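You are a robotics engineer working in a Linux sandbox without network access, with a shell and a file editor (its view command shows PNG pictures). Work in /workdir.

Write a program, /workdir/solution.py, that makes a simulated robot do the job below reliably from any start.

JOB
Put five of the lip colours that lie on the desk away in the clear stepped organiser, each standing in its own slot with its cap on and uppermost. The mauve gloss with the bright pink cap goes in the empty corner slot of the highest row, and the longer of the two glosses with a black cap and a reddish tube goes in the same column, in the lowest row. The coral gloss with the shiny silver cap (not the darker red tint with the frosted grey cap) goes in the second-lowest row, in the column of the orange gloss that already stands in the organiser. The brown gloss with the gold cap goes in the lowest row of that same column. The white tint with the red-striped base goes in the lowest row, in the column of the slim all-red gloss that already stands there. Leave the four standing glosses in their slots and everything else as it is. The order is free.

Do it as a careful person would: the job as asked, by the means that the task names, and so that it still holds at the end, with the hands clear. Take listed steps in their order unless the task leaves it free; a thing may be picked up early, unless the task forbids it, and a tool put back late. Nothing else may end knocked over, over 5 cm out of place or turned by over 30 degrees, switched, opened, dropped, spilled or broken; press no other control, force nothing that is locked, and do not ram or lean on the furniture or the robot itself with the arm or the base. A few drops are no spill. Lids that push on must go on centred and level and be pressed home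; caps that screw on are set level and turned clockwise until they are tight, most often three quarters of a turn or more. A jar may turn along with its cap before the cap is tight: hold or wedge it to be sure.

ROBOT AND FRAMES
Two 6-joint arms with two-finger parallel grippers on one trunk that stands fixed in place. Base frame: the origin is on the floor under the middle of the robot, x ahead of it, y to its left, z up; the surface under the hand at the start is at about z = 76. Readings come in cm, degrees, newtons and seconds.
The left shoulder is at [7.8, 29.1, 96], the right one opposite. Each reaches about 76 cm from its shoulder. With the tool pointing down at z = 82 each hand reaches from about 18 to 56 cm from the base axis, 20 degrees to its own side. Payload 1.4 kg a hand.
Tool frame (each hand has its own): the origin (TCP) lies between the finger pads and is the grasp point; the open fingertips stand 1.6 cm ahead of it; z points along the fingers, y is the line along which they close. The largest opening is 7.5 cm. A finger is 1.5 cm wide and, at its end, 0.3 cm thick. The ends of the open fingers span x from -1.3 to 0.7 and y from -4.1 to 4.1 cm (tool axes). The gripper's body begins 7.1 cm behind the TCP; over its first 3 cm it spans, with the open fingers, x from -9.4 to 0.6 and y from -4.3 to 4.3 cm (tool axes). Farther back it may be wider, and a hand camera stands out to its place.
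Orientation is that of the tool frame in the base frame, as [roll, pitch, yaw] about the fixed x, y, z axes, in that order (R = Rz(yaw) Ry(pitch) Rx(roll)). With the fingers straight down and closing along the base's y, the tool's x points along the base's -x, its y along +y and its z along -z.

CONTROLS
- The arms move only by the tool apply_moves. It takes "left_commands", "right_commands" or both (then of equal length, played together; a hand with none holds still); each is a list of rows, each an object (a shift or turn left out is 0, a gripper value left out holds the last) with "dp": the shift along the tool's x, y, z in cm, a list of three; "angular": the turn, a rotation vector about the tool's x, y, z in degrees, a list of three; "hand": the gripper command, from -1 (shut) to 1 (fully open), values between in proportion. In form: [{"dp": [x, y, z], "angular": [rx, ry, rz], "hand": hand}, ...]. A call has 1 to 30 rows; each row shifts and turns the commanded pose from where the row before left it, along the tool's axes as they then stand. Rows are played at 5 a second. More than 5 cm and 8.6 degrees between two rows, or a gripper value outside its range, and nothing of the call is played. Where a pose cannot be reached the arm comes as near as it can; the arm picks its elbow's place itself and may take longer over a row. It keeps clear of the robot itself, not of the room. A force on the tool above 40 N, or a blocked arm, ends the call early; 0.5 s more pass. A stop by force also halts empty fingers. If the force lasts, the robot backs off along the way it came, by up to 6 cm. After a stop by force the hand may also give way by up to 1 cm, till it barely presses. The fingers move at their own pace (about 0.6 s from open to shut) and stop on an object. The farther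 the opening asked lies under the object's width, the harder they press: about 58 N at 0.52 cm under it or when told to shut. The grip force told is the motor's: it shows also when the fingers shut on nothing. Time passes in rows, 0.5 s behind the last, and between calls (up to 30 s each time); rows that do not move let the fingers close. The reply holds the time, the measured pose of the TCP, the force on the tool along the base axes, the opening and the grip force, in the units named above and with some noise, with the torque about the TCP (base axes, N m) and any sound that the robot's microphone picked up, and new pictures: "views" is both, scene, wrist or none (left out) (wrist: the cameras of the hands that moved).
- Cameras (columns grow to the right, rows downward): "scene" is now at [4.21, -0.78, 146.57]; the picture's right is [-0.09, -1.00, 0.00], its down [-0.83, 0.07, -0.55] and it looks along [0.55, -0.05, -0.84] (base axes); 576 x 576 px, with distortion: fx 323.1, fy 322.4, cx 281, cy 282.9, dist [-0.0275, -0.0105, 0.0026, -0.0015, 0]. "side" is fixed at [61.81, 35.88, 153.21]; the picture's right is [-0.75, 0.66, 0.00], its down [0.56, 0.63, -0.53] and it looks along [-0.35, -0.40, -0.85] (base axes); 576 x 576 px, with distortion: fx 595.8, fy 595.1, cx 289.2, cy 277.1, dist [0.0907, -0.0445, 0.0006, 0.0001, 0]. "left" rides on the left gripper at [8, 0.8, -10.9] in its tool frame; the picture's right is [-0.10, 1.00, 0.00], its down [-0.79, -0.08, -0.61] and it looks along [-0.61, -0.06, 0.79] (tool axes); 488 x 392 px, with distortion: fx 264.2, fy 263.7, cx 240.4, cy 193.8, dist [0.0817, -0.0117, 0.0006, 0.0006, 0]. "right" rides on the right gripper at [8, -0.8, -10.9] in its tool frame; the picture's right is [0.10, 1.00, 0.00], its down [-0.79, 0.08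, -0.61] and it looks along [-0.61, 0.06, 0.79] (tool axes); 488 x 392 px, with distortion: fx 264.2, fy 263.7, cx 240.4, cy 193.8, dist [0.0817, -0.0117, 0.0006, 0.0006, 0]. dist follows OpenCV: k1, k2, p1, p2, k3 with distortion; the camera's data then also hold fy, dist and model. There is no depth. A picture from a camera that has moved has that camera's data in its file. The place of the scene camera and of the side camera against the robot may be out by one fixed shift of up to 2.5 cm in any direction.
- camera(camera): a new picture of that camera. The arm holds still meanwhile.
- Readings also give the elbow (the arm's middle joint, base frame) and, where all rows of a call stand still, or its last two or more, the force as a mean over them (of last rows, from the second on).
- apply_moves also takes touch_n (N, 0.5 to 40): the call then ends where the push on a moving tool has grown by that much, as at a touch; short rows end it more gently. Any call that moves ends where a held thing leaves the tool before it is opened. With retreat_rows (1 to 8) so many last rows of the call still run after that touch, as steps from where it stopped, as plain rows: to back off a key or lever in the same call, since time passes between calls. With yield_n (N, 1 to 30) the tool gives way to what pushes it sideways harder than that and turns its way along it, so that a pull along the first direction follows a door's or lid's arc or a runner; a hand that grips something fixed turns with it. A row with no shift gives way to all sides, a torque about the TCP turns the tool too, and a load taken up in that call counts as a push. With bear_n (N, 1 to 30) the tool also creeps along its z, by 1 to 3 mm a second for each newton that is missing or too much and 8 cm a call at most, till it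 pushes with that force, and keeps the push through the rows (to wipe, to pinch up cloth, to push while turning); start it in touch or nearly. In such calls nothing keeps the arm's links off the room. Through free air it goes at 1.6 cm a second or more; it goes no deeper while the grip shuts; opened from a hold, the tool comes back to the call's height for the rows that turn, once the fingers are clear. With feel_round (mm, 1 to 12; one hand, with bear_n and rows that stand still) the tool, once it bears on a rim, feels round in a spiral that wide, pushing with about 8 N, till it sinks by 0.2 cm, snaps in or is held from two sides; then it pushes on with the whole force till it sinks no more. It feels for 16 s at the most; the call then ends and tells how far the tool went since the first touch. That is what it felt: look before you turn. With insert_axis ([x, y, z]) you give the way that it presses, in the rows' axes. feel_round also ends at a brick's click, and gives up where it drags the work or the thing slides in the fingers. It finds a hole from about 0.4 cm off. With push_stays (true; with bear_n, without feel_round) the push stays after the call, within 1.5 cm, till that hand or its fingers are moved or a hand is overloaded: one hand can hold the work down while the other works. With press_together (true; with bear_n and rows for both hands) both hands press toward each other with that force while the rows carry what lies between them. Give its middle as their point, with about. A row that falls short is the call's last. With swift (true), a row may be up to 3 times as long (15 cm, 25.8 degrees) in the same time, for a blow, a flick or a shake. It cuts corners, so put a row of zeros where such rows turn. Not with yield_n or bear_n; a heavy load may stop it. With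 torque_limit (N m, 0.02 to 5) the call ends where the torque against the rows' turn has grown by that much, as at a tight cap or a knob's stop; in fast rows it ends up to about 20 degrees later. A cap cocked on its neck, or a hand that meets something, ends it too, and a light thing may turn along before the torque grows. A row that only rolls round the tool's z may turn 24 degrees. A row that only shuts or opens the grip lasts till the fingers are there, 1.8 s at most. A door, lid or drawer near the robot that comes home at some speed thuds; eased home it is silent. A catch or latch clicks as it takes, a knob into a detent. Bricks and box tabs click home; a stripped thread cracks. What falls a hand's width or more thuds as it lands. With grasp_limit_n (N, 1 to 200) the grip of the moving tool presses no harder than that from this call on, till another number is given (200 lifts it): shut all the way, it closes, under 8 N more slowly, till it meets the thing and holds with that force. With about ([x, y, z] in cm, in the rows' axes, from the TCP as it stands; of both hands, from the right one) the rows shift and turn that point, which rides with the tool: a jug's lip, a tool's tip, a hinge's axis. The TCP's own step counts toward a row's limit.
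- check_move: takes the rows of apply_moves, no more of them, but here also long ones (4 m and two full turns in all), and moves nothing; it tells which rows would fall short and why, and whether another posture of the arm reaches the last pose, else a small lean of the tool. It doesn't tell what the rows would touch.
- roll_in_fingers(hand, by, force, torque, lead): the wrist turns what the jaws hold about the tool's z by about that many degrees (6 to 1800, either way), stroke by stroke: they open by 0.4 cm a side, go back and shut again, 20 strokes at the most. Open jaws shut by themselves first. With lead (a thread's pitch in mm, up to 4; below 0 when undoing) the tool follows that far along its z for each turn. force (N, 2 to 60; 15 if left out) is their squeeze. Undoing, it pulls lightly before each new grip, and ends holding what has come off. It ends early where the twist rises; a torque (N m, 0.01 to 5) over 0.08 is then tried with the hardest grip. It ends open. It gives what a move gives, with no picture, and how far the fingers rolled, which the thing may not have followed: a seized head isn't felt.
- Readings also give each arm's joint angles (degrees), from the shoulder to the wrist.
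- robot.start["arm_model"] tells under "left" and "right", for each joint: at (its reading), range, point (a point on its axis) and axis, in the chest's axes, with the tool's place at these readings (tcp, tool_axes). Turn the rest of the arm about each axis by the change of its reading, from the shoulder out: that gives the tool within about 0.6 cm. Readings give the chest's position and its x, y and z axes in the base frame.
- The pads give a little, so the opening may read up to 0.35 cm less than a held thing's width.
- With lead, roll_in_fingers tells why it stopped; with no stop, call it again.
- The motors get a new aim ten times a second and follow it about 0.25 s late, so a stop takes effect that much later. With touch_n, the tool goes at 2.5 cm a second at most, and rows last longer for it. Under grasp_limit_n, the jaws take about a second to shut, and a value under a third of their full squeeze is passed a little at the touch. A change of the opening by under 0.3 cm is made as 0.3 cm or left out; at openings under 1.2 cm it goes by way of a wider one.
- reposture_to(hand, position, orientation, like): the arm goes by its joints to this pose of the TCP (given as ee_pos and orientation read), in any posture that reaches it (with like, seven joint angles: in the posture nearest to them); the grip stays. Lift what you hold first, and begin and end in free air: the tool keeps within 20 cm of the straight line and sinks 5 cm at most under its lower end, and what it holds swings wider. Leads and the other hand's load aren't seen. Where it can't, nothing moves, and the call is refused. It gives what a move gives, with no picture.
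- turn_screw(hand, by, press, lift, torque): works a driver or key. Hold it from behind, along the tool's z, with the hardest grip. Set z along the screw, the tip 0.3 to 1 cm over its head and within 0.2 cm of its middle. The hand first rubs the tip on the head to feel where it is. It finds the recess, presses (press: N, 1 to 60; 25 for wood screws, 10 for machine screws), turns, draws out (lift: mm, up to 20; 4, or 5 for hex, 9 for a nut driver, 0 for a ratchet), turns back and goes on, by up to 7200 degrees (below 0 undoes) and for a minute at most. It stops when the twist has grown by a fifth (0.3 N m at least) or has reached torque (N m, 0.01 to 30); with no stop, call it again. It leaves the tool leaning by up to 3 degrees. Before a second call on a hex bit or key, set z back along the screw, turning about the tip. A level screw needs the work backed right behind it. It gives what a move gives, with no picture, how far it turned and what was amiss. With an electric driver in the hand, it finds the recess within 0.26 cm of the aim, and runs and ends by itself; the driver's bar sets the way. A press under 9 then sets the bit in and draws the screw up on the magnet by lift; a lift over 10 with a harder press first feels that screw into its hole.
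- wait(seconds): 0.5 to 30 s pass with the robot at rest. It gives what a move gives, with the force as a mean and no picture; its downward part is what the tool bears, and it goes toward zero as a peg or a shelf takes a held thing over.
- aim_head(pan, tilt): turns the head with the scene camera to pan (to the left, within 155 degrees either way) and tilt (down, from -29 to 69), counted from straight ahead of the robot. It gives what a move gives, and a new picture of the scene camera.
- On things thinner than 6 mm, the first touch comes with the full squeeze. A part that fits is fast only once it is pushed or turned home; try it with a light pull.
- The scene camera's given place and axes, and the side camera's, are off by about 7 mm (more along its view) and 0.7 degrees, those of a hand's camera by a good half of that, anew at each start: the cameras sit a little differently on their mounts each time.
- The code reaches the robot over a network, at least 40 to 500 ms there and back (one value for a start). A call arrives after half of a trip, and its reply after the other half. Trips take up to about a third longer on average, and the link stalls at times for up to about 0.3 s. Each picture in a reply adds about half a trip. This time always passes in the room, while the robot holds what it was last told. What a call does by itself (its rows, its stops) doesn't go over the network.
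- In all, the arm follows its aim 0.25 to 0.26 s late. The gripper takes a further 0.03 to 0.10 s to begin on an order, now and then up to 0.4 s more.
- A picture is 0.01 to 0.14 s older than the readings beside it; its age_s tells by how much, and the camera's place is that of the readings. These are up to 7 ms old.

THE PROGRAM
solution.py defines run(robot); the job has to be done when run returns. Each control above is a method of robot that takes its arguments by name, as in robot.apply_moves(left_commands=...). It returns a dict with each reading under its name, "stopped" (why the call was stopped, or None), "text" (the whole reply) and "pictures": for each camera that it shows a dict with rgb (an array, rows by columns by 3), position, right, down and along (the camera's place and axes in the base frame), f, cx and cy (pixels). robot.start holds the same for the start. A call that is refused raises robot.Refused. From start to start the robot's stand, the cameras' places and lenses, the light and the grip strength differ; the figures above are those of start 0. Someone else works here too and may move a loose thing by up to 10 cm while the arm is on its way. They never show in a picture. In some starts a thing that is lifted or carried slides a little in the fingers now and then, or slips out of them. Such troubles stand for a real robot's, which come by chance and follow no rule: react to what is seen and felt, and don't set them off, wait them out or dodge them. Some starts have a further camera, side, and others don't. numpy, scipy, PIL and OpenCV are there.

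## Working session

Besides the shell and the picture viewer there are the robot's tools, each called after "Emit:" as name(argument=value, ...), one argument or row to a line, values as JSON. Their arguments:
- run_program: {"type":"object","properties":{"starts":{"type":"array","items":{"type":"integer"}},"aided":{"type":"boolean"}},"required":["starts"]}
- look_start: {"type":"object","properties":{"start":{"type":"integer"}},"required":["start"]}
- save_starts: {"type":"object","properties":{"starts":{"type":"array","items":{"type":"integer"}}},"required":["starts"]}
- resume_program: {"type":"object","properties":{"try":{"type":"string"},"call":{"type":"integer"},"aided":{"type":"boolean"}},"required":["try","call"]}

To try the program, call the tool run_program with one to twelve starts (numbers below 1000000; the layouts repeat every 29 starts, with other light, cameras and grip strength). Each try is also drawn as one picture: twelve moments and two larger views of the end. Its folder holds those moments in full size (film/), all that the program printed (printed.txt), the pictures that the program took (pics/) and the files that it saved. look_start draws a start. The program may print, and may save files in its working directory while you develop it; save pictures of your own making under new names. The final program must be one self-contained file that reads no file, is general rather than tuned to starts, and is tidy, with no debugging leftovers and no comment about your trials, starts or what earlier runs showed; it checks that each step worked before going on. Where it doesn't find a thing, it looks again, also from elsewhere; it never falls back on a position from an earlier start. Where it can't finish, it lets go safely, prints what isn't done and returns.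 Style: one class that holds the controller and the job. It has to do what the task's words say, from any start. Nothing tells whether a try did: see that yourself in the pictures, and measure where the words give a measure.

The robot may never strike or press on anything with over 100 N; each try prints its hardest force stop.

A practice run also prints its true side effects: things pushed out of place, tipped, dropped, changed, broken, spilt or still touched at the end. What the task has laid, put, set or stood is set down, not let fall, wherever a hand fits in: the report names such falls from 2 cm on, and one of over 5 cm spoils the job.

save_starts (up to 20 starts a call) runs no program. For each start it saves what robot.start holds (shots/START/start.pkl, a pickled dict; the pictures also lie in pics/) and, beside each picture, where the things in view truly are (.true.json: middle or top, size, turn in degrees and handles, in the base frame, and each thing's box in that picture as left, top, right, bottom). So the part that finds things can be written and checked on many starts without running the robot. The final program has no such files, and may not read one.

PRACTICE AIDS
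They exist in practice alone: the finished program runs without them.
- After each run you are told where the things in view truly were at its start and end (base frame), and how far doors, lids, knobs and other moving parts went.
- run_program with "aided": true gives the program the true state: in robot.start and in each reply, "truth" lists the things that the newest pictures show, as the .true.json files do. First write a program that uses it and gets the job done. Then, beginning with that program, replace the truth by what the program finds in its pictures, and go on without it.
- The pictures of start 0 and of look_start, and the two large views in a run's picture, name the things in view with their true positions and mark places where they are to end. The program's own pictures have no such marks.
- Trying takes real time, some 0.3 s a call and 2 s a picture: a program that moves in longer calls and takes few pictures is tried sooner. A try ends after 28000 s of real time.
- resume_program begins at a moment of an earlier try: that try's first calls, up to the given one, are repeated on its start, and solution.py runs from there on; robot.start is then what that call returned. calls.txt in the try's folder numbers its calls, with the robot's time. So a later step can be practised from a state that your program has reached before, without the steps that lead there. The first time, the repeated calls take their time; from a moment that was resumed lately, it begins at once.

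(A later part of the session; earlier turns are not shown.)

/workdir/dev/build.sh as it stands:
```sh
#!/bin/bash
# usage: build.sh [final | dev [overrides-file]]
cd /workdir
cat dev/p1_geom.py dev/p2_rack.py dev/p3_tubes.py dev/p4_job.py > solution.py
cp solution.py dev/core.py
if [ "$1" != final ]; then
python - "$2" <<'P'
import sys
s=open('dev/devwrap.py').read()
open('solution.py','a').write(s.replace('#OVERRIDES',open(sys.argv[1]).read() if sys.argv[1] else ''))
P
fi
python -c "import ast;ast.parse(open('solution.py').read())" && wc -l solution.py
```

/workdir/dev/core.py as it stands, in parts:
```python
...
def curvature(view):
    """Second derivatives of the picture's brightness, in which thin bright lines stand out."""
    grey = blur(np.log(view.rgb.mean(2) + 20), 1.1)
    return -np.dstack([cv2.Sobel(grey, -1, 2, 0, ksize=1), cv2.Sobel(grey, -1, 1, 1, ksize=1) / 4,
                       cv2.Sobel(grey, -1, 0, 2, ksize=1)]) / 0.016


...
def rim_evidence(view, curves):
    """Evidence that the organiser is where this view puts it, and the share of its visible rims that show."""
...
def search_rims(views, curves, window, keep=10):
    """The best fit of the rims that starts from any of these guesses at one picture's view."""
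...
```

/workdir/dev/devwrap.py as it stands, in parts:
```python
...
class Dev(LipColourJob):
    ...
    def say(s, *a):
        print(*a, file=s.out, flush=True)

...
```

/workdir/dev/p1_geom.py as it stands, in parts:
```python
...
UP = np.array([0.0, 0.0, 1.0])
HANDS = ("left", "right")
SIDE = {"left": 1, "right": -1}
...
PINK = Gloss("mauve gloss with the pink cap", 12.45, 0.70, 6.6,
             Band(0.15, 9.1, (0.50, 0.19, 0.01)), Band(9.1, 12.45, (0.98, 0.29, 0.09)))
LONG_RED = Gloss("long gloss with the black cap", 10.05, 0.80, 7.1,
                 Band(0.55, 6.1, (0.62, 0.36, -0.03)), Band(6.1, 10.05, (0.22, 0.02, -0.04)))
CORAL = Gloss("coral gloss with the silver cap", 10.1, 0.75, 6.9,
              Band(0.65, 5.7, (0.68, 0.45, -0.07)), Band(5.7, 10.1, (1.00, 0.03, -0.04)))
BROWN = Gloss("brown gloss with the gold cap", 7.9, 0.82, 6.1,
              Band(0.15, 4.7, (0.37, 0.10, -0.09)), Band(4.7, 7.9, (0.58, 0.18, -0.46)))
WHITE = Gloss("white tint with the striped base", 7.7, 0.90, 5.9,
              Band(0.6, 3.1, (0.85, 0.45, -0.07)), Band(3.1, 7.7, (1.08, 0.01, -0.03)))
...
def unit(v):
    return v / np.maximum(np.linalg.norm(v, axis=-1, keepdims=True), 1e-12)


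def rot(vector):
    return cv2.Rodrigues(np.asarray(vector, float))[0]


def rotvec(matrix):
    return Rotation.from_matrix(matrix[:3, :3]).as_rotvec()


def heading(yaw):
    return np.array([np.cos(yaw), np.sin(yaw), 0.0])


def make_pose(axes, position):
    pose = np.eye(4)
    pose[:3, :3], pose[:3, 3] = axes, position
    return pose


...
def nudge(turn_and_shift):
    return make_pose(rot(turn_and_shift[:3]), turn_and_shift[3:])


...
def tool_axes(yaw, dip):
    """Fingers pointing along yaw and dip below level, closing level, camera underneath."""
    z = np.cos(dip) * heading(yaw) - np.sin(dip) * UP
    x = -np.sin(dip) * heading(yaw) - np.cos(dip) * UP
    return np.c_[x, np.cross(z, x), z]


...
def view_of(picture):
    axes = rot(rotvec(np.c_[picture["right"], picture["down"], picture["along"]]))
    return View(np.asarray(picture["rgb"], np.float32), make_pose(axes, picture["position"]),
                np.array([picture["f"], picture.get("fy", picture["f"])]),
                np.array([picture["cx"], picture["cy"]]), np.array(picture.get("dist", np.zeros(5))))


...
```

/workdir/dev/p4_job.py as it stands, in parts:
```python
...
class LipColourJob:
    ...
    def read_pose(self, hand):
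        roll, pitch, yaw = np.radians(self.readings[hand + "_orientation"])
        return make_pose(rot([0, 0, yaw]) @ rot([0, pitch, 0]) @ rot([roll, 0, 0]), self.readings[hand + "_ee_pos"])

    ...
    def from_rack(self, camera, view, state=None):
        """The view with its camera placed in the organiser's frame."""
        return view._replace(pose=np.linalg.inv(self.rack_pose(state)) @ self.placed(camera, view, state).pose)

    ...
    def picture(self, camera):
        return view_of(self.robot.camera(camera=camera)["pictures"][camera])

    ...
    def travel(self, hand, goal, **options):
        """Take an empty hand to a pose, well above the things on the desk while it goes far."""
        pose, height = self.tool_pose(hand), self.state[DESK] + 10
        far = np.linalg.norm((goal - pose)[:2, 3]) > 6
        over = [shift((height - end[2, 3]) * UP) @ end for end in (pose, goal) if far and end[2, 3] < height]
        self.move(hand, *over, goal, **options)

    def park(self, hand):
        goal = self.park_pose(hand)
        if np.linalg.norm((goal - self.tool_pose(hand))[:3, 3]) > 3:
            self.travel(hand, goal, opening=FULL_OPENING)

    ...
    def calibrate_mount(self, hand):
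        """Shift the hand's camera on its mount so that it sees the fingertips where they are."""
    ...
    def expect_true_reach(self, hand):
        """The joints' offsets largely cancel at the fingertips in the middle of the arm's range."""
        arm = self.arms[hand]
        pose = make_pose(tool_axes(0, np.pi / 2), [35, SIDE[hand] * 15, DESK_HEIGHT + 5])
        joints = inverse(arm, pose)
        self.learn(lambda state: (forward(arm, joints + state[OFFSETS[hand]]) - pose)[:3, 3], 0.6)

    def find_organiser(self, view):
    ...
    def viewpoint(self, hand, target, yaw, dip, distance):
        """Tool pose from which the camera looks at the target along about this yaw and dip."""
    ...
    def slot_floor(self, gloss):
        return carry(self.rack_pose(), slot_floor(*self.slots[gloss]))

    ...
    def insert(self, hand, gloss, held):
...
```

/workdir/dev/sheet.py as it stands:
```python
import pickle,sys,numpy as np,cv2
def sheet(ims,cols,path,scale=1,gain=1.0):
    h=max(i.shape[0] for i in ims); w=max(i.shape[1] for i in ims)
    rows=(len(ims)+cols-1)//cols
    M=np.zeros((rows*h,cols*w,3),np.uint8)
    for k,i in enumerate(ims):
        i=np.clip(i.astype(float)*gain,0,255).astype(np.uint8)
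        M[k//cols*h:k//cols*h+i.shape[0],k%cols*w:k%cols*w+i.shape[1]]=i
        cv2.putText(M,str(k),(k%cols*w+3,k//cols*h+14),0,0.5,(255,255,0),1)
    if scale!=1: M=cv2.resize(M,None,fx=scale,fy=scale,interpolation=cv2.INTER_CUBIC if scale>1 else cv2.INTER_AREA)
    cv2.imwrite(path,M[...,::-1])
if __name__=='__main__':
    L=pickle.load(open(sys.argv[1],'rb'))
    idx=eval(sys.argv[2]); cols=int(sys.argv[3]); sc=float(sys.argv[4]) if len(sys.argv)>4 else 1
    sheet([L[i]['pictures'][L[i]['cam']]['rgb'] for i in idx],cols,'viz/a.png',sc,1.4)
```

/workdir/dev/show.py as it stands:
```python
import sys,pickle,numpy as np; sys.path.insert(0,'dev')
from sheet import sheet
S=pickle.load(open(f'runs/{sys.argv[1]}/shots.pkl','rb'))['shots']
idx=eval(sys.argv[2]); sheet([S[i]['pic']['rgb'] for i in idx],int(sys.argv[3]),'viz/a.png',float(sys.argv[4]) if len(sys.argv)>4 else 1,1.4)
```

```bash
cd /workdir; grep -E "=====|lower|!!!|held|touch|False" runs/009_start3/log.txt | sed 's/ rack \[.*//; s/\[ */[/g; s/  */ /g' | cut -c1-260 | head -60
```

```text
===== mauve gloss with the pink cap
 touch: tips at [75.75 75.75 75.76 75.76] desk 76.18
 touch: tips at [75.99 75.97 75.99 75.98] desk 76.09
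 touch: tips at [76.49 76.48 75.97 75.96] desk 76.11
 pic15 reg left False [0. 0.] d [0. 0. 0.] [-0. -0. -0.]
 held [4.94 0.34 4. -6.12 0.29 -1.73] was [5.73 -0. 4.19 -5.26 -0. -1.65] true miss [0.37 0.3 7.7 0.37 0.3 20.15]
 [0.02 0.24 6.85] [-0.06 0.01 6.78] [0.16 -0.11 6.42] [-0.02 -0.01 5.64] [0.08 -0.1 5.57] [0.11 -0.06 5.35] [0.05 -0.04 4.71] [-0.15 -0.01 4. ] lower True #62
 held [5.14 0.14 3.77 -6.04 -0.03 -1.71] was [4.94 0.34 4. -6.12 0.29 -1.73] true miss [-0.29 0.15 4.01 0.15 -0.27 16.44]
 [-0.1 0.06 4.08] [-0.07 -0.02 3.67] [0.1 -0.14 3.26] [0.07 -0.01 2.64] [0.01 0.01 2.23] [0.05 -0. 2.14] [-0.02 -0.02 1.83] lower True #71
 [0.06 -0.05 1.65] [-0.06 0.01 0.9 ] [-0.03 -0.04 0.68] [-0.02 -0.02 0.33] [0.09 -0.07 -0.02] lower True #76
===== long gloss with the black cap
 touch: tips at [75.89 75.91 75.89 75.91] desk 76.07
 touch: tips at [76.11 76.09 76.11 76.09] desk 76.06
 touch: tips at [76.7 76.69 76.05 76.04] desk 76.10
 pic27 reg right False [-0.26 0.02] d [0. 0. 0.] [0. 0. -0.]
 held [4.67 -0.12 4.98 -3.14 0.13 -1.34] was [5.68 -0. 5.12 -2.49 -0. -0.74] true miss [-0.24 -0.13 6.91 -0.67 0.27 16.94]
 pic29 reg right False [-0.25 0.02] d [0. 0. 0.] [-0. -0. 0.]
 held [4.76 0.11 4.93 -3.17 -0.05 -1.25] was [4.67 -0.12 4.98 -3.14 0.13 -1.34] true miss [0.02 0.05 5.3 0.03 -0.35 15.34]
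 [-0.09 0.04 4.82] [-0.12 -0. 4.47] [0.33 -0.14 4.48] [0.09 -0.04 3.9 ] [0.08 -0.05 3.79] lower True #125
 pic31 reg right False [-0.25 0.02] d [0. 0. 0.] [0. -0. 0.]
 held [4.72 -0.09 4.91 -3.12 0.12 -1.37] was [4.76 0.11 4.93 -3.17 -0.05 -1.25] true miss [0.02 -0.29 3.8 0.02 -0.29 13.85]
 [-0.09 -0.12 3.2 ] [0.02 -0.04 2.99] [-0. -0.02 2.59] [-0.01 -0.02 2.19] [-0. -0.03 1.65] [0.03 -0.04 1.39] lower True #133
 [0. -0.04 1.02] [0.03 -0.02 0.45] [-0.02 -0.03 -0.01] lower True #136
===== coral gloss with the silver cap
 touch: tips at [76.38 76.38 76.39 76.39] desk 76.10
 touch: tips at [75.7 75.7 75.7 75.7] desk 76.14
 touch: tips at [77.23 77.24 76.58 76.59] desk 76.13
 pic39 reg right False [-0.17 -0.04] d [0. 0. 0.] [0. -0. -0.]
 held [7.31 -0.09 5.45 -0.95 0.03 -0.37] was [5.44 0. 4.99 -2.77 0. -0.9 ] true miss [-0.19 -0.43 5.2 -0.19 -0.43 15.3 ]
 [-0.38 -0.37 4.56] [-0.39 -0.24 4. ] lower True #177
 pic41 reg right False [-0.22 -0.04] d [0. 0. 0.] [0. 0. -0.]
 held [7. -0.08 5.21 -1.45 -0.12 -0.34] was [7.31 -0.09 5.45 -0.95 0.03 -0.37] true miss [-0.42 -0.24 4.4 -0.04 -0.23 14.5 ]
 pic43 reg right False [-0.18 0.02] d [0. 0. 0.] [-0. -0. 0.]
 held [7.1 0.06 5.29 -1.26 0.02 -0.37] was [7. -0.08 5.21 -1.45 -0.12 -0.34] true miss [-0.72 -0.25 4.6 -0.34 -0.24 14.7 ]
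 pic45 reg right False [-0.2 -0.11] d [0. 0. 0.] [-0. 0. 0.]
 held [6.99 -0.02 5.22 -1.36 -0.03 -0.47] was [7.1 0.06 5.29 -1.26 0.02 -0.37] true miss [-0. -0.03 5.6 -0. -0.03 15.7 ]
 [0.1 0.08 5.73] [0.04 0.04 5.45] [0.21 0.09 5.49] [0.11 0.04 5.07] [0.12 0.05 5.01] [0.09 0.07 4.82] [0.05 0.02 4.58] [0.14 0.08 4.63] [0.03 0.04 4.15] [-0.13 -0.05 3.63] lower True #195
 held [6.27 -0.04 5.49 -2.12 -0.08 -0.13] was [6.99 -0.02 5.22 -1.36 -0.03 -0.47] true miss [0.09 0.07 3.7 0.09 0.07 13.8 ]
 [0.1 0.05 3.43] [-0.04 -0.04 3.01] [0.04 0.02 2.85] [0.03 0.02 2.29] [-0.08 0.01 1.78] [-0.11 0.02 1.43] lower True #203
 [-0.06 -0.03 1.02] [0.07 0.06 0.79] [0.08 0.03 0.42] [0.09 0. 0.04] lower True #207
===== brown gloss with the gold cap
 touch: tips at [76.03 76.01 76.03 76.02] desk 76.15
#224 t391 r n14 [38.76, -21.65, 79.07] F [0.6, 1.2, 0.3] o 0.0 38.2 stopped in row 5 (right hand): the held thing left the tool; the commanded pose is now the measured one 
!!!!! recover the right arm stopped in row 5 (right hand): the held thing left the tool; the commanded pose is now the measured one
 touch: tips at [76.12 76.11 76.12 76.11] desk 76.14
 touch: tips at [75.66 75.67 75.65 75.67] desk 76.13
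 touch: tips at [77.08 77.11 76.44 76.46] desk 76.14
 held [5.82 -0.3 5.19 -0.68 0.15 0.72] was [4.86 0. 4.57 -1.57 0. -0.01] true miss [0.03 -0.41 5.2 0.02 -0.05 13.09]
 [0.14 -0.26 5.05] [0.24 -0.04 5.1 ] [0.09 -0.08 4.58] [-0.03 -0.01 4.14] [-0. -0.04 3.79] lower True #268
 held [5.85 -0.11 5.26 -0.6 0. 0.7 ] was [5.82 -0.3 5.19 -0.68 0.15 0.72] true miss [0.01 0.11 3.7 0.01 0.11 11.6 ]
 [0.03 0.12 3.24] [0.02 0.02 2.77] [-0.06 0.03 2.39] [0.03 -0.01 2.15] [-0.02 0.05 1.73] [-0.03 -0.03 1.2 ] lower True #276
 [-0.09 -0.08 0.78] [0.06 0.07 0.35] [0.02 0.06 0.05] lower True #279
===== white tint with the striped base
 touch: tips at [76.42 76.41 76.41 76.4 ] desk 76.20
 touch: tips at [75.65 75.66 75.65 75.66] desk 76.19
 touch: tips at [77.07 77.09 76.43 76.45] desk 76.19
 held [5.3 -0.16 4.71 -1.06 -0.05 0.36] was [4.74 0. 4.37 -1.56 0. -0.06] true miss [-0.1 -0.19 5.95 -0.1 -0.19 13.65]
 [-0.21 -0.22 5.43] [-0.05 -0.21 5.07] [-0.08 -0.06 4.9 ] [0.01 -0.01 4.67] [0.02 -0.01 4.31] [0.02 0.01 3.91] [-0.09 -0.02 3.4 ] lower True #327
 held [5.32 -0.07 4.72 -1.02 -0.02 0.34] was [5.3 -0.16 4.71 -1.06 -0.05 0.36] true miss [-0.1 0.01 3.35 -0.1 0.01 11.05]
 [0.11 0.12 3.29] [0.01 0.02 2.86] [0.02 0.06 2.31] [-0.08 0.02 1.57] [-0.1 -0. 1.39] lower True #334
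```

Emit:
run_program(
  starts=[1,2,4,7],
  aided=true,
)

```text
start 1: the program ran to its end; ended at 570 s after 311 calls; force stops 0; side effects: none; picture: runs/010_start1/film.png
truly, at the start (base frame, cm): pink-cap lip gloss middle [37.6, 11.0, 76.7], turned -90.0 degrees; back row first slot top [68.6, 2.5, 78.7], turned -91.0 degrees; silver-cap lip gloss middle [36.2, -13.0, 76.8], turned -90.0 degrees; second row sixth slot top [63.3, -9.9, 77.1], turned -91.0 degrees; long red black-cap lip gloss middle [36.4, 3.0, 76.8], turned -90.0 degrees; front row first slot top [61.1, 2.7, 76.3], turned -91.0 degrees; red-striped lip tint middle [36.8, -5.0, 76.9], turned -90.0 degrees; front row fourth slot top [60.9, -4.8, 76.3], turned -91.0 degrees; gold-cap lip gloss middle [37.6, -21.0, 76.8], turned -90.0 degrees; front row sixth slot top [60.8, -9.8, 76.3], turned -91.0 degrees; pink-cap lip gloss cap middle [40.5, 11.0, 76.7], turned -90.0 degrees; long red black-cap lip gloss cap middle [38.9, 3.0, 76.8], turned -90.0 degrees; silver-cap lip gloss cap middle [38.9, -13.0, 76.8], turned -90.0 degrees; gold-cap lip gloss cap middle [39.8, -21.0, 76.8], turned -90.0 degrees; red-striped lip tint cap middle [39.7, -5.0, 76.9], turned -90.0 degrees; black lipstick middle [51.8, 3.5, 77.0], turned -166.0 degrees
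truly, at the end (base frame, cm): pink-cap lip gloss middle [68.3, 2.3, 83.3], turned 150.0 degrees; back row first slot top [68.6, 2.5, 78.7], turned -91.0 degrees; silver-cap lip gloss middle [63.4, -9.7, 80.3], turned -85.0 degrees; second row sixth slot top [63.3, -9.9, 77.1], turned -91.0 degrees; long red black-cap lip gloss middle [61.0, 2.7, 79.7], turned -132.0 degrees; front row first slot top [61.1, 2.7, 76.3], turned -91.0 degrees; red-striped lip tint middle [61.0, -4.9, 78.1], turned -90.0 degrees; front row fourth slot top [60.9, -4.8, 76.3], turned -91.0 degrees; gold-cap lip gloss middle [60.5, -9.9, 78.9], turned -80.0 degrees; front row sixth slot top [60.8, -9.8, 76.3], turned -91.0 degrees; maroon hair claw middle [58.1, -39.1, 78.8], turned -98.0 degrees; teal hair claw middle [56.8, -50.9, 78.7], turned -86.0 degrees; maroon hair claw jaw middle [60.1, -39.4, 78.1], turned to -0.0 degrees (shut 0.0, open 50.0); teal hair claw jaw middle [58.8, -50.7, 78.0], turned to -0.0 degrees (shut 0.0, open 50.0)
truly, parts that move: maroon hair claw jaw turns from 0 (shut) to 50 (open) degrees: -0 at the start, -0 to -0 on the way, -0 at the end; teal hair claw jaw turns from 0 (shut) to 50 (open) degrees: -0 at the start, -0 to -0 on the way, -0 at the end

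start 2: the program ran to its end; ended at 541 s after 325 calls; force stops 0; side effects: none; picture: runs/010_start2/film.png
truly, at the start (base frame, cm): pink-cap lip gloss middle [37.6, 21.0, 76.7], turned -90.0 degrees; back row first slot top [68.6, 12.5, 78.7], turned -91.0 degrees; silver-cap lip gloss middle [36.2, -3.0, 76.8], turned -90.0 degrees; second row sixth slot top [63.3, 0.1, 77.1], turned -91.0 degrees; long red black-cap lip gloss middle [36.4, 13.0, 76.8], turned -90.0 degrees; front row first slot top [61.1, 12.7, 76.3], turned -91.0 degrees; red-striped lip tint middle [36.9, 5.0, 76.9], turned -90.0 degrees; front row fourth slot top [60.9, 5.2, 76.3], turned -91.0 degrees; gold-cap lip gloss middle [37.6, -11.0, 76.8], turned -90.0 degrees; front row sixth slot top [60.8, 0.2, 76.3], turned -91.0 degrees; silver-cap lip gloss cap middle [38.9, -3.0, 76.8], turned -90.0 degrees; gold-cap lip gloss cap middle [39.8, -11.0, 76.8], turned -90.0 degrees; red-striped lip tint cap middle [39.7, 5.0, 76.9], turned -90.0 degrees; long red black-cap lip gloss cap middle [38.9, 13.0, 76.8], turned -90.0 degrees; pink-cap lip gloss cap middle [40.5, 21.0, 76.7], turned -90.0 degrees; purple lip cream middle [53.1, -2.3, 76.8], turned -13.0 degrees
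truly, at the end (base frame, cm): pink-cap lip gloss middle [68.8, 12.4, 83.3], turned 153.0 degrees; back row first slot top [68.6, 12.5, 78.7], turned -91.0 degrees; silver-cap lip gloss middle [63.4, 0.2, 80.3], turned 10.0 degrees; second row sixth slot top [63.3, 0.1, 77.1], turned -91.0 degrees; long red black-cap lip gloss middle [61.2, 12.7, 79.7], turned -120.0 degrees; front row first slot top [61.1, 12.7, 76.3], turned -91.0 degrees; red-striped lip tint middle [61.2, 5.0, 78.1], turned -113.0 degrees; front row fourth slot top [60.9, 5.2, 76.3], turned -91.0 degrees; gold-cap lip gloss middle [60.8, 0.2, 78.9], turned -28.0 degrees; front row sixth slot top [60.8, 0.2, 76.3], turned -91.0 degrees; teal hair claw middle [56.8, -40.9, 78.7], turned -86.0 degrees; teal hair claw jaw middle [58.8, -40.7, 78.0], turned to -0.0 degrees (shut 0.0, open 50.0); maroon hair claw middle [58.1, -29.1, 78.8], turned -98.0 degrees; maroon hair claw jaw middle [60.1, -29.4, 78.1], turned to -0.0 degrees (shut 0.0, open 50.0)
truly, parts that move: teal hair claw jaw turns from 0 (shut) to 50 (open) degrees: -0 at the start, -0 to -0 on the way, -0 at the end; maroon hair claw jaw turns from 0 (shut) to 50 (open) degrees: -0 at the start, -0 to -0 on the way, -0 at the end

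start 4: the program ran to its end; ended at 591 s after 329 calls; force stops 0; side effects: none; picture: runs/010_start4/film.png
truly, at the start (base frame, cm): pink-cap lip gloss middle [37.6, 16.0, 76.7], turned -90.0 degrees; back row first slot top [68.6, 7.6, 78.7], turned -91.0 degrees; silver-cap lip gloss middle [36.2, -8.0, 76.8], turned -90.0 degrees; second row sixth slot top [63.3, -4.8, 77.1], turned -91.0 degrees; long red black-cap lip gloss middle [36.4, 8.0, 76.8], turned -90.0 degrees; front row first slot top [61.1, 7.7, 76.3], turned -91.0 degrees; red-striped lip tint middle [36.8, 0.0, 76.9], turned -90.0 degrees; front row fourth slot top [60.9, 0.2, 76.3], turned -91.0 degrees; gold-cap lip gloss middle [37.6, -16.0, 76.8], turned -90.0 degrees; front row sixth slot top [60.8, -4.8, 76.3], turned -91.0 degrees; long red black-cap lip gloss cap middle [38.9, 8.0, 76.8], turned -90.0 degrees; gold-cap lip gloss cap middle [39.8, -16.0, 76.8], turned -90.0 degrees; pink-cap lip gloss cap middle [40.5, 16.0, 76.7], turned -90.0 degrees; silver-cap lip gloss cap middle [38.9, -8.0, 76.8], turned -90.0 degrees; red-striped lip tint cap middle [39.7, 0.0, 76.9], turned -90.0 degrees; black lipstick middle [51.8, 8.5, 77.0], turned -166.0 degrees
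truly, at the end (base frame, cm): pink-cap lip gloss middle [68.7, 7.5, 83.3], turned -122.0 degrees; back row first slot top [68.6, 7.6, 78.7], turned -91.0 degrees; silver-cap lip gloss middle [63.3, -4.7, 80.3], turned -27.0 degrees; second row sixth slot top [63.3, -4.8, 77.1], turned -91.0 degrees; long red black-cap lip gloss middle [61.2, 7.6, 79.7], turned -83.0 degrees; front row first slot top [61.1, 7.7, 76.3], turned -91.0 degrees; red-striped lip tint middle [60.9, 0.4, 78.1], turned -76.0 degrees; front row fourth slot top [60.9, 0.2, 76.3], turned -91.0 degrees; gold-cap lip gloss middle [61.1, -4.6, 78.9], turned 177.0 degrees; front row sixth slot top [60.8, -4.8, 76.3], turned -91.0 degrees; teal hair claw middle [56.8, -45.9, 78.7], turned -86.0 degrees; maroon hair claw middle [58.1, -34.1, 78.8], turned -98.0 degrees; teal hair claw jaw middle [58.8, -45.7, 78.0], turned to -0.0 degrees (shut 0.0, open 50.0); crusted cream lip oil cap middle [60.9, 23.5, 76.8], turned 81.0 degrees; maroon hair claw jaw middle [60.1, -34.4, 78.1], turned to -0.0 degrees (shut 0.0, open 50.0); crusted white lip tint cap middle [61.1, 21.6, 76.6], turned 82.0 degrees
truly, parts that move: teal hair claw jaw turns from 0 (shut) to 50 (open) degrees: -0 at the start, -0 to -0 on the way, -0 at the end; maroon hair claw jaw turns from 0 (shut) to 50 (open) degrees: -0 at the start, -0 to -0 on the way, -0 at the end
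Trying again: the right arm stopped in row 8 (right hand): the held thing left the tool; the commanded pose is now the measured one.

start 7: the program ran to its end; ended at 556 s after 318 calls; force stops 0; side effects: none; picture: runs/010_start7/film.png
truly, at the start (base frame, cm): pink-cap lip gloss middle [37.6, 21.0, 76.7], turned -90.0 degrees; back row first slot top [68.6, 12.5, 78.7], turned -91.0 degrees; silver-cap lip gloss middle [36.2, -3.0, 76.8], turned -90.0 degrees; second row sixth slot top [63.3, 0.1, 77.1], turned -91.0 degrees; long red black-cap lip gloss middle [36.4, 13.0, 76.8], turned -90.0 degrees; front row first slot top [61.1, 12.7, 76.3], turned -91.0 degrees; red-striped lip tint middle [36.9, 5.0, 76.9], turned -90.0 degrees; front row fourth slot top [60.9, 5.2, 76.3], turned -91.0 degrees; gold-cap lip gloss middle [37.6, -11.0, 76.8], turned -90.0 degrees; front row sixth slot top [60.8, 0.2, 76.3], turned -91.0 degrees; gold-cap lip gloss cap middle [39.8, -11.0, 76.8], turned -90.0 degrees; silver-cap lip gloss cap middle [38.9, -3.0, 76.8], turned -90.0 degrees; long red black-cap lip gloss cap middle [38.9, 13.0, 76.8], turned -90.0 degrees; red-striped lip tint cap middle [39.7, 5.0, 76.9], turned -90.0 degrees; pink-cap lip gloss cap middle [40.5, 21.0, 76.7], turned -90.0 degrees; purple lip cream middle [53.1, -2.3, 76.8], turned -13.0 degrees
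truly, at the end (base frame, cm): pink-cap lip gloss middle [68.6, 12.6, 83.3], turned -107.0 degrees; back row first slot top [68.6, 12.5, 78.7], turned -91.0 degrees; silver-cap lip gloss middle [63.3, 0.2, 80.3], turned -52.0 degrees; second row sixth slot top [63.3, 0.1, 77.1], turned -91.0 degrees; long red black-cap lip gloss middle [60.9, 12.7, 79.7], turned -97.0 degrees; front row first slot top [61.1, 12.7, 76.3], turned -91.0 degrees; red-striped lip tint middle [61.0, 5.2, 78.1], turned -81.0 degrees; front row fourth slot top [60.9, 5.2, 76.3], turned -91.0 degrees; gold-cap lip gloss middle [60.8, 0.3, 78.9], turned -73.0 degrees; front row sixth slot top [60.8, 0.2, 76.3], turned -91.0 degrees; teal hair claw middle [56.8, -40.9, 78.7], turned -86.0 degrees; teal hair claw jaw middle [58.8, -40.7, 78.0], turned to -0.0 degrees (shut 0.0, open 50.0); maroon hair claw middle [58.1, -29.1, 78.8], turned -98.0 degrees; maroon hair claw jaw middle [60.1, -29.4, 78.1], turned to -0.0 degrees (shut 0.0, open 50.0); crusted cream lip oil cap middle [60.9, 28.5, 76.8], turned 81.0 degrees; crusted white lip tint cap middle [61.1, 26.6, 76.6], turned 82.0 degrees
truly, parts that move: teal hair claw jaw turns from 0 (shut) to 50 (open) degrees: -0 at the start, -0 to -0 on the way, -0 at the end; maroon hair claw jaw turns from 0 (shut) to 50 (open) degrees: -0 at the start, -0 to -0 on the way, -0 at the end
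```

```bash
cd /workdir; for r in runs/009_* runs/010_*; do echo $r $(grep -c " reg " $r/log.txt) $(grep " reg .*False" $r/log.txt | awk '{print $1 substr($3,1,1)}'); done; grep " reg " runs/009_start3/log.txt | sed 's/\[ */[/g; s/  */ /g; s/ sway.*//' | cut -c1-200 | sed -n '1,24p'; python dev/show.py 009_start3 "[15,26,27,38,39,45]" 3
```

```text
runs/009_start0 31
runs/009_start3 39 pic15l pic27r pic29r pic31r pic39r pic41r pic43r pic45r
runs/010_start1 33 pic15l pic59r pic61r pic63r
runs/010_start2 33 pic15l pic17l pic19l
runs/010_start4 33 pic15l pic66r
runs/010_start7 31 pic15l
 pic3 reg left search True [0.55 0.86] d [-0.98 1.51 1.33] [1.74 -0.81 2.76] rack [69.75 1.85 -0.77] 76.01 off [0.14 1.04 -1.45 1.94 1.09 -2.63]
 pic4 reg left search True [0.53 0.86] d [-0.03 -0.2 -0.02] [-0.7 -0.46 0.6 ] rack [69.86 1.66 -1.03] 76.07 off [0.03 0.89 -1.15 1.4 0.54 -3.34]
 pic5 reg left search True [0.54 0.85] d [-0.32 0.3 -0.15] [0.45 -0.12 0.07] rack [69.62 1.52 -1.55] 76.10 off [-0.17 0.79 -0.93 1.61 -0.05 -3.97]
 pic6 reg right search True [0.59 0.91] d [-0.69 -1.97 -0.38] [-2.25 -0.55 0.31] rack [69.79 1.38 -1.25] 76.06 off [0.57 -1.88 1.92 -2.18 0.16 0.8 ]
 pic7 reg right search True [0.63 0.95] d [-0.03 0.27 0.44] [-0.68 -0.31 -1.46] rack [70.36 2.06 -0.23] 76.11 off [0.74 -2.42 3.96 -4.61 0.12 -0.29]
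 pic8 reg right search True [0.53 0.85] d [-0.06 0.26 -0.04] [-0.4 0.11 0.18] rack [70.46 2.2 -0.21] 76.18 off [0.8 -2.33 4.16 -5.09 -0.02 -0.3 ]
 pic12 reg right search True [0.57 0.92] d [0.16 0.09 0.21] [0.25 -0.3 -0.2 ] rack [70.42 2.33 -0.05] 76.11 off [0.91 -2.28 4.15 -5.07 0.08 -0.31]
 pic15 reg left False [0. 0.] d [0. 0. 0.] [-0. -0. -0.] rack [70.39 2.37 -0.04] 76.06 off [-0.91 1.72 -2.64 2.33 0.22 -3.38]
 pic16 reg right True [0.57 0.92] d [0.2 -0.39 -0.14] [-0.5 -0.26 -0.3 ] rack [70.42 2.39 0.12] 76.05 off [0.92 -2.17 3.95 -5.01 0.02 -0.44]
 pic17 reg left True [0.16 0.87] d [-0.32 0.06 -0.13] [-0.04 0.21 0.63] rack [70.38 2.41 -0.13] 76.08 off [-1.01 1.74 -2.78 2.43 0.21 -3.64]
 pic18 reg right True [0.55 0.89] d [-0.01 -0.03 0.03] [0.05 -0.02 -0.05] rack [70.39 2.41 -0.09] 76.07 off [1. -2.22 3.94 -4.97 0.13 -0.21]
 pic23 reg right search True [0.54 0.95] d [0.53 -1.26 -0.44] [-1.52 -0.71 -1.02] rack [70.03 2.22 0.39] 76.10 off [0.96 -3.18 5.23 -5.73 0.14 -0.49]
 pic26 reg left True [0.41 0.79] d [0.09 0.15 0.4 ] [0.26 0.4 0.19] rack [70.1 2.24 0.12] 76.09 off [-0.9 1.24 -1.89 2.11 0.36 -3.44]
 pic27 reg right False [-0.26 0.02] d [0. 0. 0.] [0. 0. -0.] rack [70.1 2.24 0.12] 76.09 off [1.02 -3.2 5.26 -5.73 0.19 -0.39]
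 pic28 reg left True [0.45 0.78] d [0.02 -0.05 -0.04] [-0.04 0.07 0.03] rack [70.08 2.27 0.1 ] 76.10 off [-0.9 1.15 -1.76 2.06 0.38 -3.44]
 pic29 reg right False [-0.25 0.02] d [0. 0. 0.] [-0. -0. 0.] rack [70.08 2.27 0.1 ] 76.10 off [1.04 -3.21 5.27 -5.73 0.2 -0.37]
 pic30 reg left True [0.42 0.75] d [0.05 0.02 -0.01] [-0.03 -0.07 -0. ] rack [70.09 2.27 0.12] 76.10 off [-0.9 1.17 -1.78 2.07 0.38 -3.44]
 pic31 reg right False [-0.25 0.02] d [0. 0. 0.] [0. -0. 0.] rack [70.09 2.27 0.12] 76.10 off [1.04 -3.21 5.26 -5.73 0.19 -0.38]
 pic36 reg left search True [0.43 0.86] d [-0.06 0.08 -0.03] [0.27 0.53 0.27] rack [70.1 2.4 -0.23] 76.13 off [-0.93 1.15 -1.77 2.09 0.47 -3.48]
 pic39 reg right False [-0.17 -0.04] d [0. 0. 0.] [0. -0. -0.] rack [70.12 2.51 -0.19] 76.22 off [1.19 -3.11 5.11 -5.92 0.29 -0.29]
 pic40 reg left True [0.43 0.86] d [0. -0.04 -0.03] [-0.02 0.09 0.06] rack [70.13 2.52 -0.28] 76.22 off [-1.03 1.07 -1.83 2.21 0.44 -3.55]
 pic41 reg right False [-0.22 -0.04] d [0. 0. 0.] [0. 0. -0.] rack [70.13 2.52 -0.28] 76.22 off [1.19 -3.11 5.11 -5.92 0.3 -0.28]
 pic42 reg left True [0.43 0.86] d [0.01 -0. 0. ] [0.02 0.05 0.01] rack [70.14 2.53 -0.32] 76.22 off [-1.03 1.07 -1.83 2.21 0.45 -3.55]
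 pic43 reg right False [-0.18 0.02] d [0. 0. 0.] [-0. -0. 0.] rack [70.14 2.53 -0.32] 76.22 off [1.19 -3.11 5.11 -5.92 0.3 -0.28]
```

View /workdir/viz/a.png

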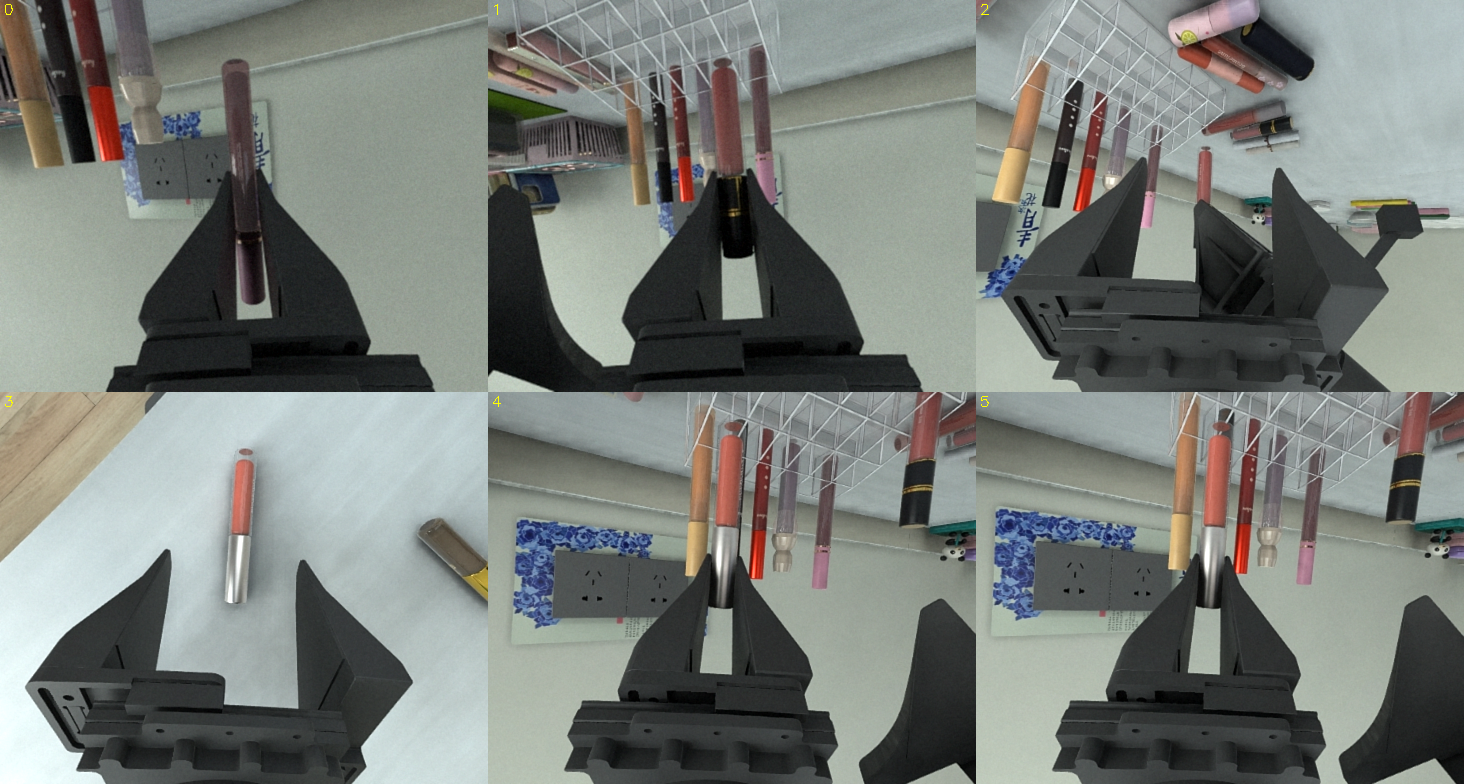

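```bash
cd /workdir; cat > dev/lib.py <<'E'
import sys,pickle,time,glob,json
sys.path.insert(0,'dev')
exec(''.join(open(f'dev/{p}.py').read() for p in ('p1_geom','p2_rack','p3_tubes','p4_job')))
from sheet import sheet
np.set_printoptions(precision=2,suppress=True,linewidth=250)
NAMES = {PINK: 'pink-cap lip gloss', LONG_RED: 'long red black-cap lip gloss', CORAL: 'silver-cap lip gloss', BROWN: 'gold-cap lip gloss', WHITE: 'red-striped lip tint'}
BY={v:k for k,v in NAMES.items()}
BODY = {PINK: 9.2, LONG_RED: 6.8, CORAL: 6.4, BROWN: 5.2, WHITE: 3.7}
def rpy(a):
    r,p,y=np.radians(a); return rot([0,0,y])@rot([0,p,0])@rot([r,0,0])
def readpose(r,h): return make_pose(rpy(r[h+'_orientation']),r[h+'_ee_pos'])
def load(r): return pickle.load(open(f'{r}/shots.pkl' if r.startswith('runs') else f'runs/{r}/shots.pkl','rb'))
def true_tube(g,truth):
    T={t['name']:t for t in truth or []}; b,c=T.get(NAMES[g]),T.get(NAMES[g]+' cap')
    if not b: return None
    a=unit(np.array(c['centre'])-b['centre']) if c else None
    if b['tilt']==90 and (a is None or abs(b['yaw']+90)<1): a=heading(np.radians(b['yaw']+90))
    if a is None: return None
    return np.array(b['centre'])+np.outer([-BODY[g]/2,g.length-BODY[g]/2],a)
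def vw(s): return view_of(s['pic'])._replace(pose=s['pose'])
DATA=sorted(glob.glob('runs/009_*')+glob.glob('runs/010_*'))
E
python - <<'E'
exec(open('dev/lib.py').read())
for r in ('009_start3','010_start1'):
  S=load(r)['shots']; nom={}
  for i,s in enumerate(S):
    h=s['cam']
    if h=='scene': continue
    M=np.linalg.inv(readpose(s['read'],h))@view_of(s['pic']).pose
    nom.setdefault(h,M); D=np.linalg.inv(nom[h])@M
    if np.abs(D[:3,3]).max()>.06: print(r,i,h,D[:3,3],np.degrees(rotvec(D)),s['pic'].get('age_s'))
S=load('009_start3')['shots']
for i in (23,24,25,26,27): print(S[i]['read']['right_ee_pos'],S[i]['read']['right_orientation'],S[i]['read']['right_joint angles'],S[i]['read']['time_s'],S[i]['read']['right_contact_force'])
sheet([S[i]['pic']['rgb'] for i in (23,27)],2,'viz/a.png',1,1.4)
E
```

```text
009_start3 6 right [-0.04 -0.14  0.01] [0.21 0.01 0.02] 0.045
009_start3 7 right [-0.12 -0.08 -0.  ] [-0.04 -0.08 -0.05] 0.023
009_start3 8 right [-0.06 -0.07  0.03] [-0.02  0.01  0.03] 0.04
009_start3 12 right [-0.04 -0.23 -0.02] [0.36 0.08 0.21] 0.024
009_start3 16 right [-0.11 -0.05 -0.01] [-0.   -0.07  0.03] 0.038
009_start3 18 right [-0.11 -0.05 -0.01] [ 0.02 -0.03  0.04] 0.044
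009_start3 19 right [-0.1  -0.09  0.  ] [0.01 0.02 0.02] 0.025
009_start3 23 right [-0.13 -0.1   0.05] [-0.27 -0.06 -0.08] 0.026
009_start3 24 left [ 0.04 -0.06  0.02] [-0.06 -0.04 -0.01] 0.041
009_start3 27 right [-0.1  -0.08 -0.03] [ 0.06 -0.02 -0.02] 0.044
009_start3 29 right [-0.1  -0.1  -0.03] [-0.04 -0.02 -0.03] 0.038
009_start3 31 right [-0.08 -0.09 -0.04] [-0.02 -0.09  0.  ] 0.04
009_start3 32 right [-0.07 -0.07 -0.02] [ 0.02 -0.06 -0.03] 0.04
009_start3 36 left [-0.06 -0.06 -0.02] [ 0.02 -0.07  0.05] 0.022
009_start3 37 right [ 0.05 -0.02 -0.08] [-0.01 -0.06  0.  ] 0.022
009_start3 38 right [ 0.05 -0.04 -0.09] [-0.03 -0.04  0.03] 0.03
009_start3 39 right [ 0.02 -0.32 -0.06] [ 0.37 -0.05  0.03] 0.035
009_start3 41 right [-0.08 -0.09  0.02] [-0.03  0.01  0.03] 0.025
009_start3 43 right [-0.01 -0.08  0.02] [0.1  0.02 0.03] 0.015
009_start3 45 right [-0.06 -0.09  0.04] [-0.01 -0.07 -0.01] 0.021
009_start3 47 right [-0.07 -0.05  0.03] [0.02 0.03 0.03] 0.02
009_start3 48 left [-0.08 -0.02  0.01] [-0.08  0.02  0.07] 0.036
009_start3 56 left [-0.09 -0.03  0.02] [ 0.01 -0.02  0.06] 0.037
009_start3 57 right [ 0.02 -0.02 -0.07] [-0.02 -0.04  0.  ] 0.047
009_start3 58 right [ 0.05 -0.03 -0.06] [-0.04 -0.07 -0.01] 0.035
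009_start3 59 right [-0.05 -0.08  0.03] [ 0.01 -0.02 -0.02] 0.02
009_start3 61 right [-0.07 -0.08  0.02] [0.02 0.01 0.02] 0.017
009_start3 65 right [-0.02  0.07 -0.03] [-0.23  0.1   0.14] 0.034
009_start3 68 right [ 0.07 -0.02 -0.08] [ 0.05 -0.05 -0.02] 0.043
009_start3 69 right [ 0.04 -0.03 -0.08] [ 0.03 -0.05  0.01] 0.038
009_start3 70 right [-0.11 -0.07  0.01] [ 0.05 -0.06  0.04] 0.016
009_start3 72 right [-0.1  -0.06  0.03] [0.02 0.05 0.06] 0.039
010_start1 4 left [-0.03 -0.02 -0.06] [-0.01 -0.02  0.01] 0.118
010_start1 7 right [ 0.04 -0.06 -0.07] [0.04 0.01 0.09] 0.113
010_start1 8 right [-0.07  0.01 -0.01] [-0.05  0.02  0.02] 0.101
010_start1 16 right [-0.01  0.01 -0.06] [-0.04 -0.04 -0.  ] 0.118
010_start1 28 left [-0.01 -0.02 -0.07] [-0.04 -0.06  0.02] 0.096
010_start1 34 left [ 0.   -0.01 -0.09] [-0.03 -0.01  0.06] 0.108
010_start1 35 right [-0.02  0.07  0.02] [-0.07  0.05  0.05] 0.1
010_start1 38 left [-0.03 -0.03 -0.09] [-0.03  0.01  0.02] 0.099
010_start1 40 left [-0.02 -0.02 -0.09] [-0.04 -0.02  0.03] 0.096
010_start1 41 left [ 0.   -0.01 -0.08] [-0.04 -0.06  0.04] 0.092
010_start1 46 right [0.01 0.1  0.01] [-0.09  0.08  0.06] 0.117
010_start1 47 right [-0.01  0.08  0.04] [-0.04 -0.   -0.03] 0.09
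010_start1 50 right [-0.06  0.01  0.01] [-0.04 -0.01  0.04] 0.11
010_start1 54 right [-0.06 -0.    0.03] [-0.05 -0.01  0.  ] 0.09
010_start1 57 right [-0.03  0.09  0.01] [-0.01  0.03  0.05] 0.107
010_start1 60 left [-0.    0.02 -0.07] [0.05 0.   0.04] 0.11
010_start1 62 left [-0.    0.02 -0.07] [ 0.04 -0.01  0.05] 0.098
010_start1 64 left [ 0.01  0.02 -0.06] [ 0.02 -0.03  0.06] 0.091
010_start1 65 left [-0.04 -0.05 -0.06] [-0.03  0.03  0.07] 0.102
[58.47, -0.54, 89.99] [178.3, 36.2, -134.7] [27.0, 61.2, 0.0, 34.8, 49.6, 77.6, -15.0] 193.9 [7.9, 3.3, 2.3]
[58.39, -0.54, 89.65] [178.2, 36.0, -134.7] [27.0, 61.2, 0.0, 35.5, 49.1, 77.6, -15.0] 197.9 [5.4, 2.7, 2.1]
[58.39, -0.53, 89.64] [178.2, 36.0, -134.7] [27.0, 61.2, 0.0, 35.5, 49.1, 77.6, -15.0] 199.8 [5.1, 1.2, 1.9]
[58.34, -0.49, 89.59] [178.1, 36.0, -134.7] [27.1, 61.2, 0.0, 35.7, 49.1, 77.6, -15.1] 220.1 [2.8, 1.5, 1.1]
[58.34, -0.49, 89.59] [178.1, 36.0, -134.7] [27.1, 61.2, 0.0, 35.7, 49.1, 77.6, -15.1] 220.1 [2.8, 1.5, 1.1]
```

View /workdir/viz/a.png

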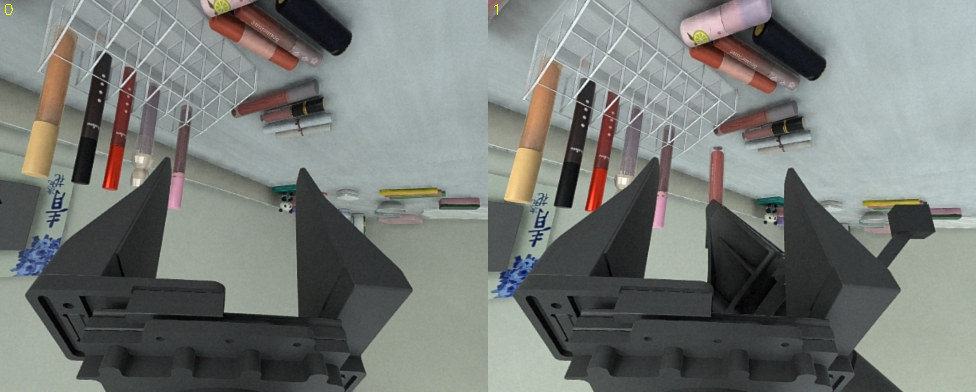

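```bash
cd /workdir; cat > dev/ov_creep.py <<'E'
    def run(s):
        for hand in HANDS:
            s.expect_true_reach(hand); s.calibrate_mount(hand)
        s.readings = s.robot.aim_head(pan=0, tilt=55)
        s.find_organiser(s.picture('scene'))
        s.slots = {PINK: (3, 0), LONG_RED: (0, 0), CORAL: (1, 5), BROWN: (0, 5), WHITE: (0, 3)}
        def series(h, tag, waits):
            fit = None
            for w in waits:
                if w: s.readings = s.robot.wait(seconds=w)
                v = s.picture(h); cu = curvature(v)
                if fit is None:
                    states = s.random.multivariate_normal(s.state, 1.5 * s.covariance, 600, check_valid="ignore")
                    first = fit = search_rims([s.from_rack(h, v, x) for x in states], cu, 24); r0 = s.read_pose(h)
                else:
                    fit = search_rims([v._replace(pose=fit.pose @ nudge(s.random.normal(size=6) * [.01, .01, .01, .3, .3, .3])) for _ in range(60)], cu, 24)
                M = s.mounts[h]; D = M @ np.linalg.inv(first.pose) @ fit.pose @ np.linalg.inv(M); R = np.linalg.inv(r0) @ s.read_pose(h)
                s.say('  ', tag, h, w, '%.2f' % rim_evidence(fit, cu)[0], 'true', D[:3, 3], np.degrees(rotvec(D)), 'read', R[:3, 3], np.degrees(rotvec(R)), s.readings[h + '_joint angles'])
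        s.quiet = True
        for h, g in (('right', LONG_RED), ('left', BROWN)):
            s.travel(h, s.viewpoint(h, s.slot_floor(g) + 3 * UP, -SIDE[h] * np.radians(48), np.radians(30), 29))
            series(h, 'watch', (0, .5, .5, 1, 2, 4, 10))
            s.park(h)
            pose = make_pose(tool_axes(-SIDE[h] * .4, .6), s.slot_floor(LONG_RED if h == 'left' else BROWN) + [-3, 0, 12])
            s.travel(h, pose)
            series(h, 'hover', (0, .5, 1, 4))
            s.park(h)
E
dev/build.sh dev dev/ov_creep.py
```

```text
1062 solution.py
```

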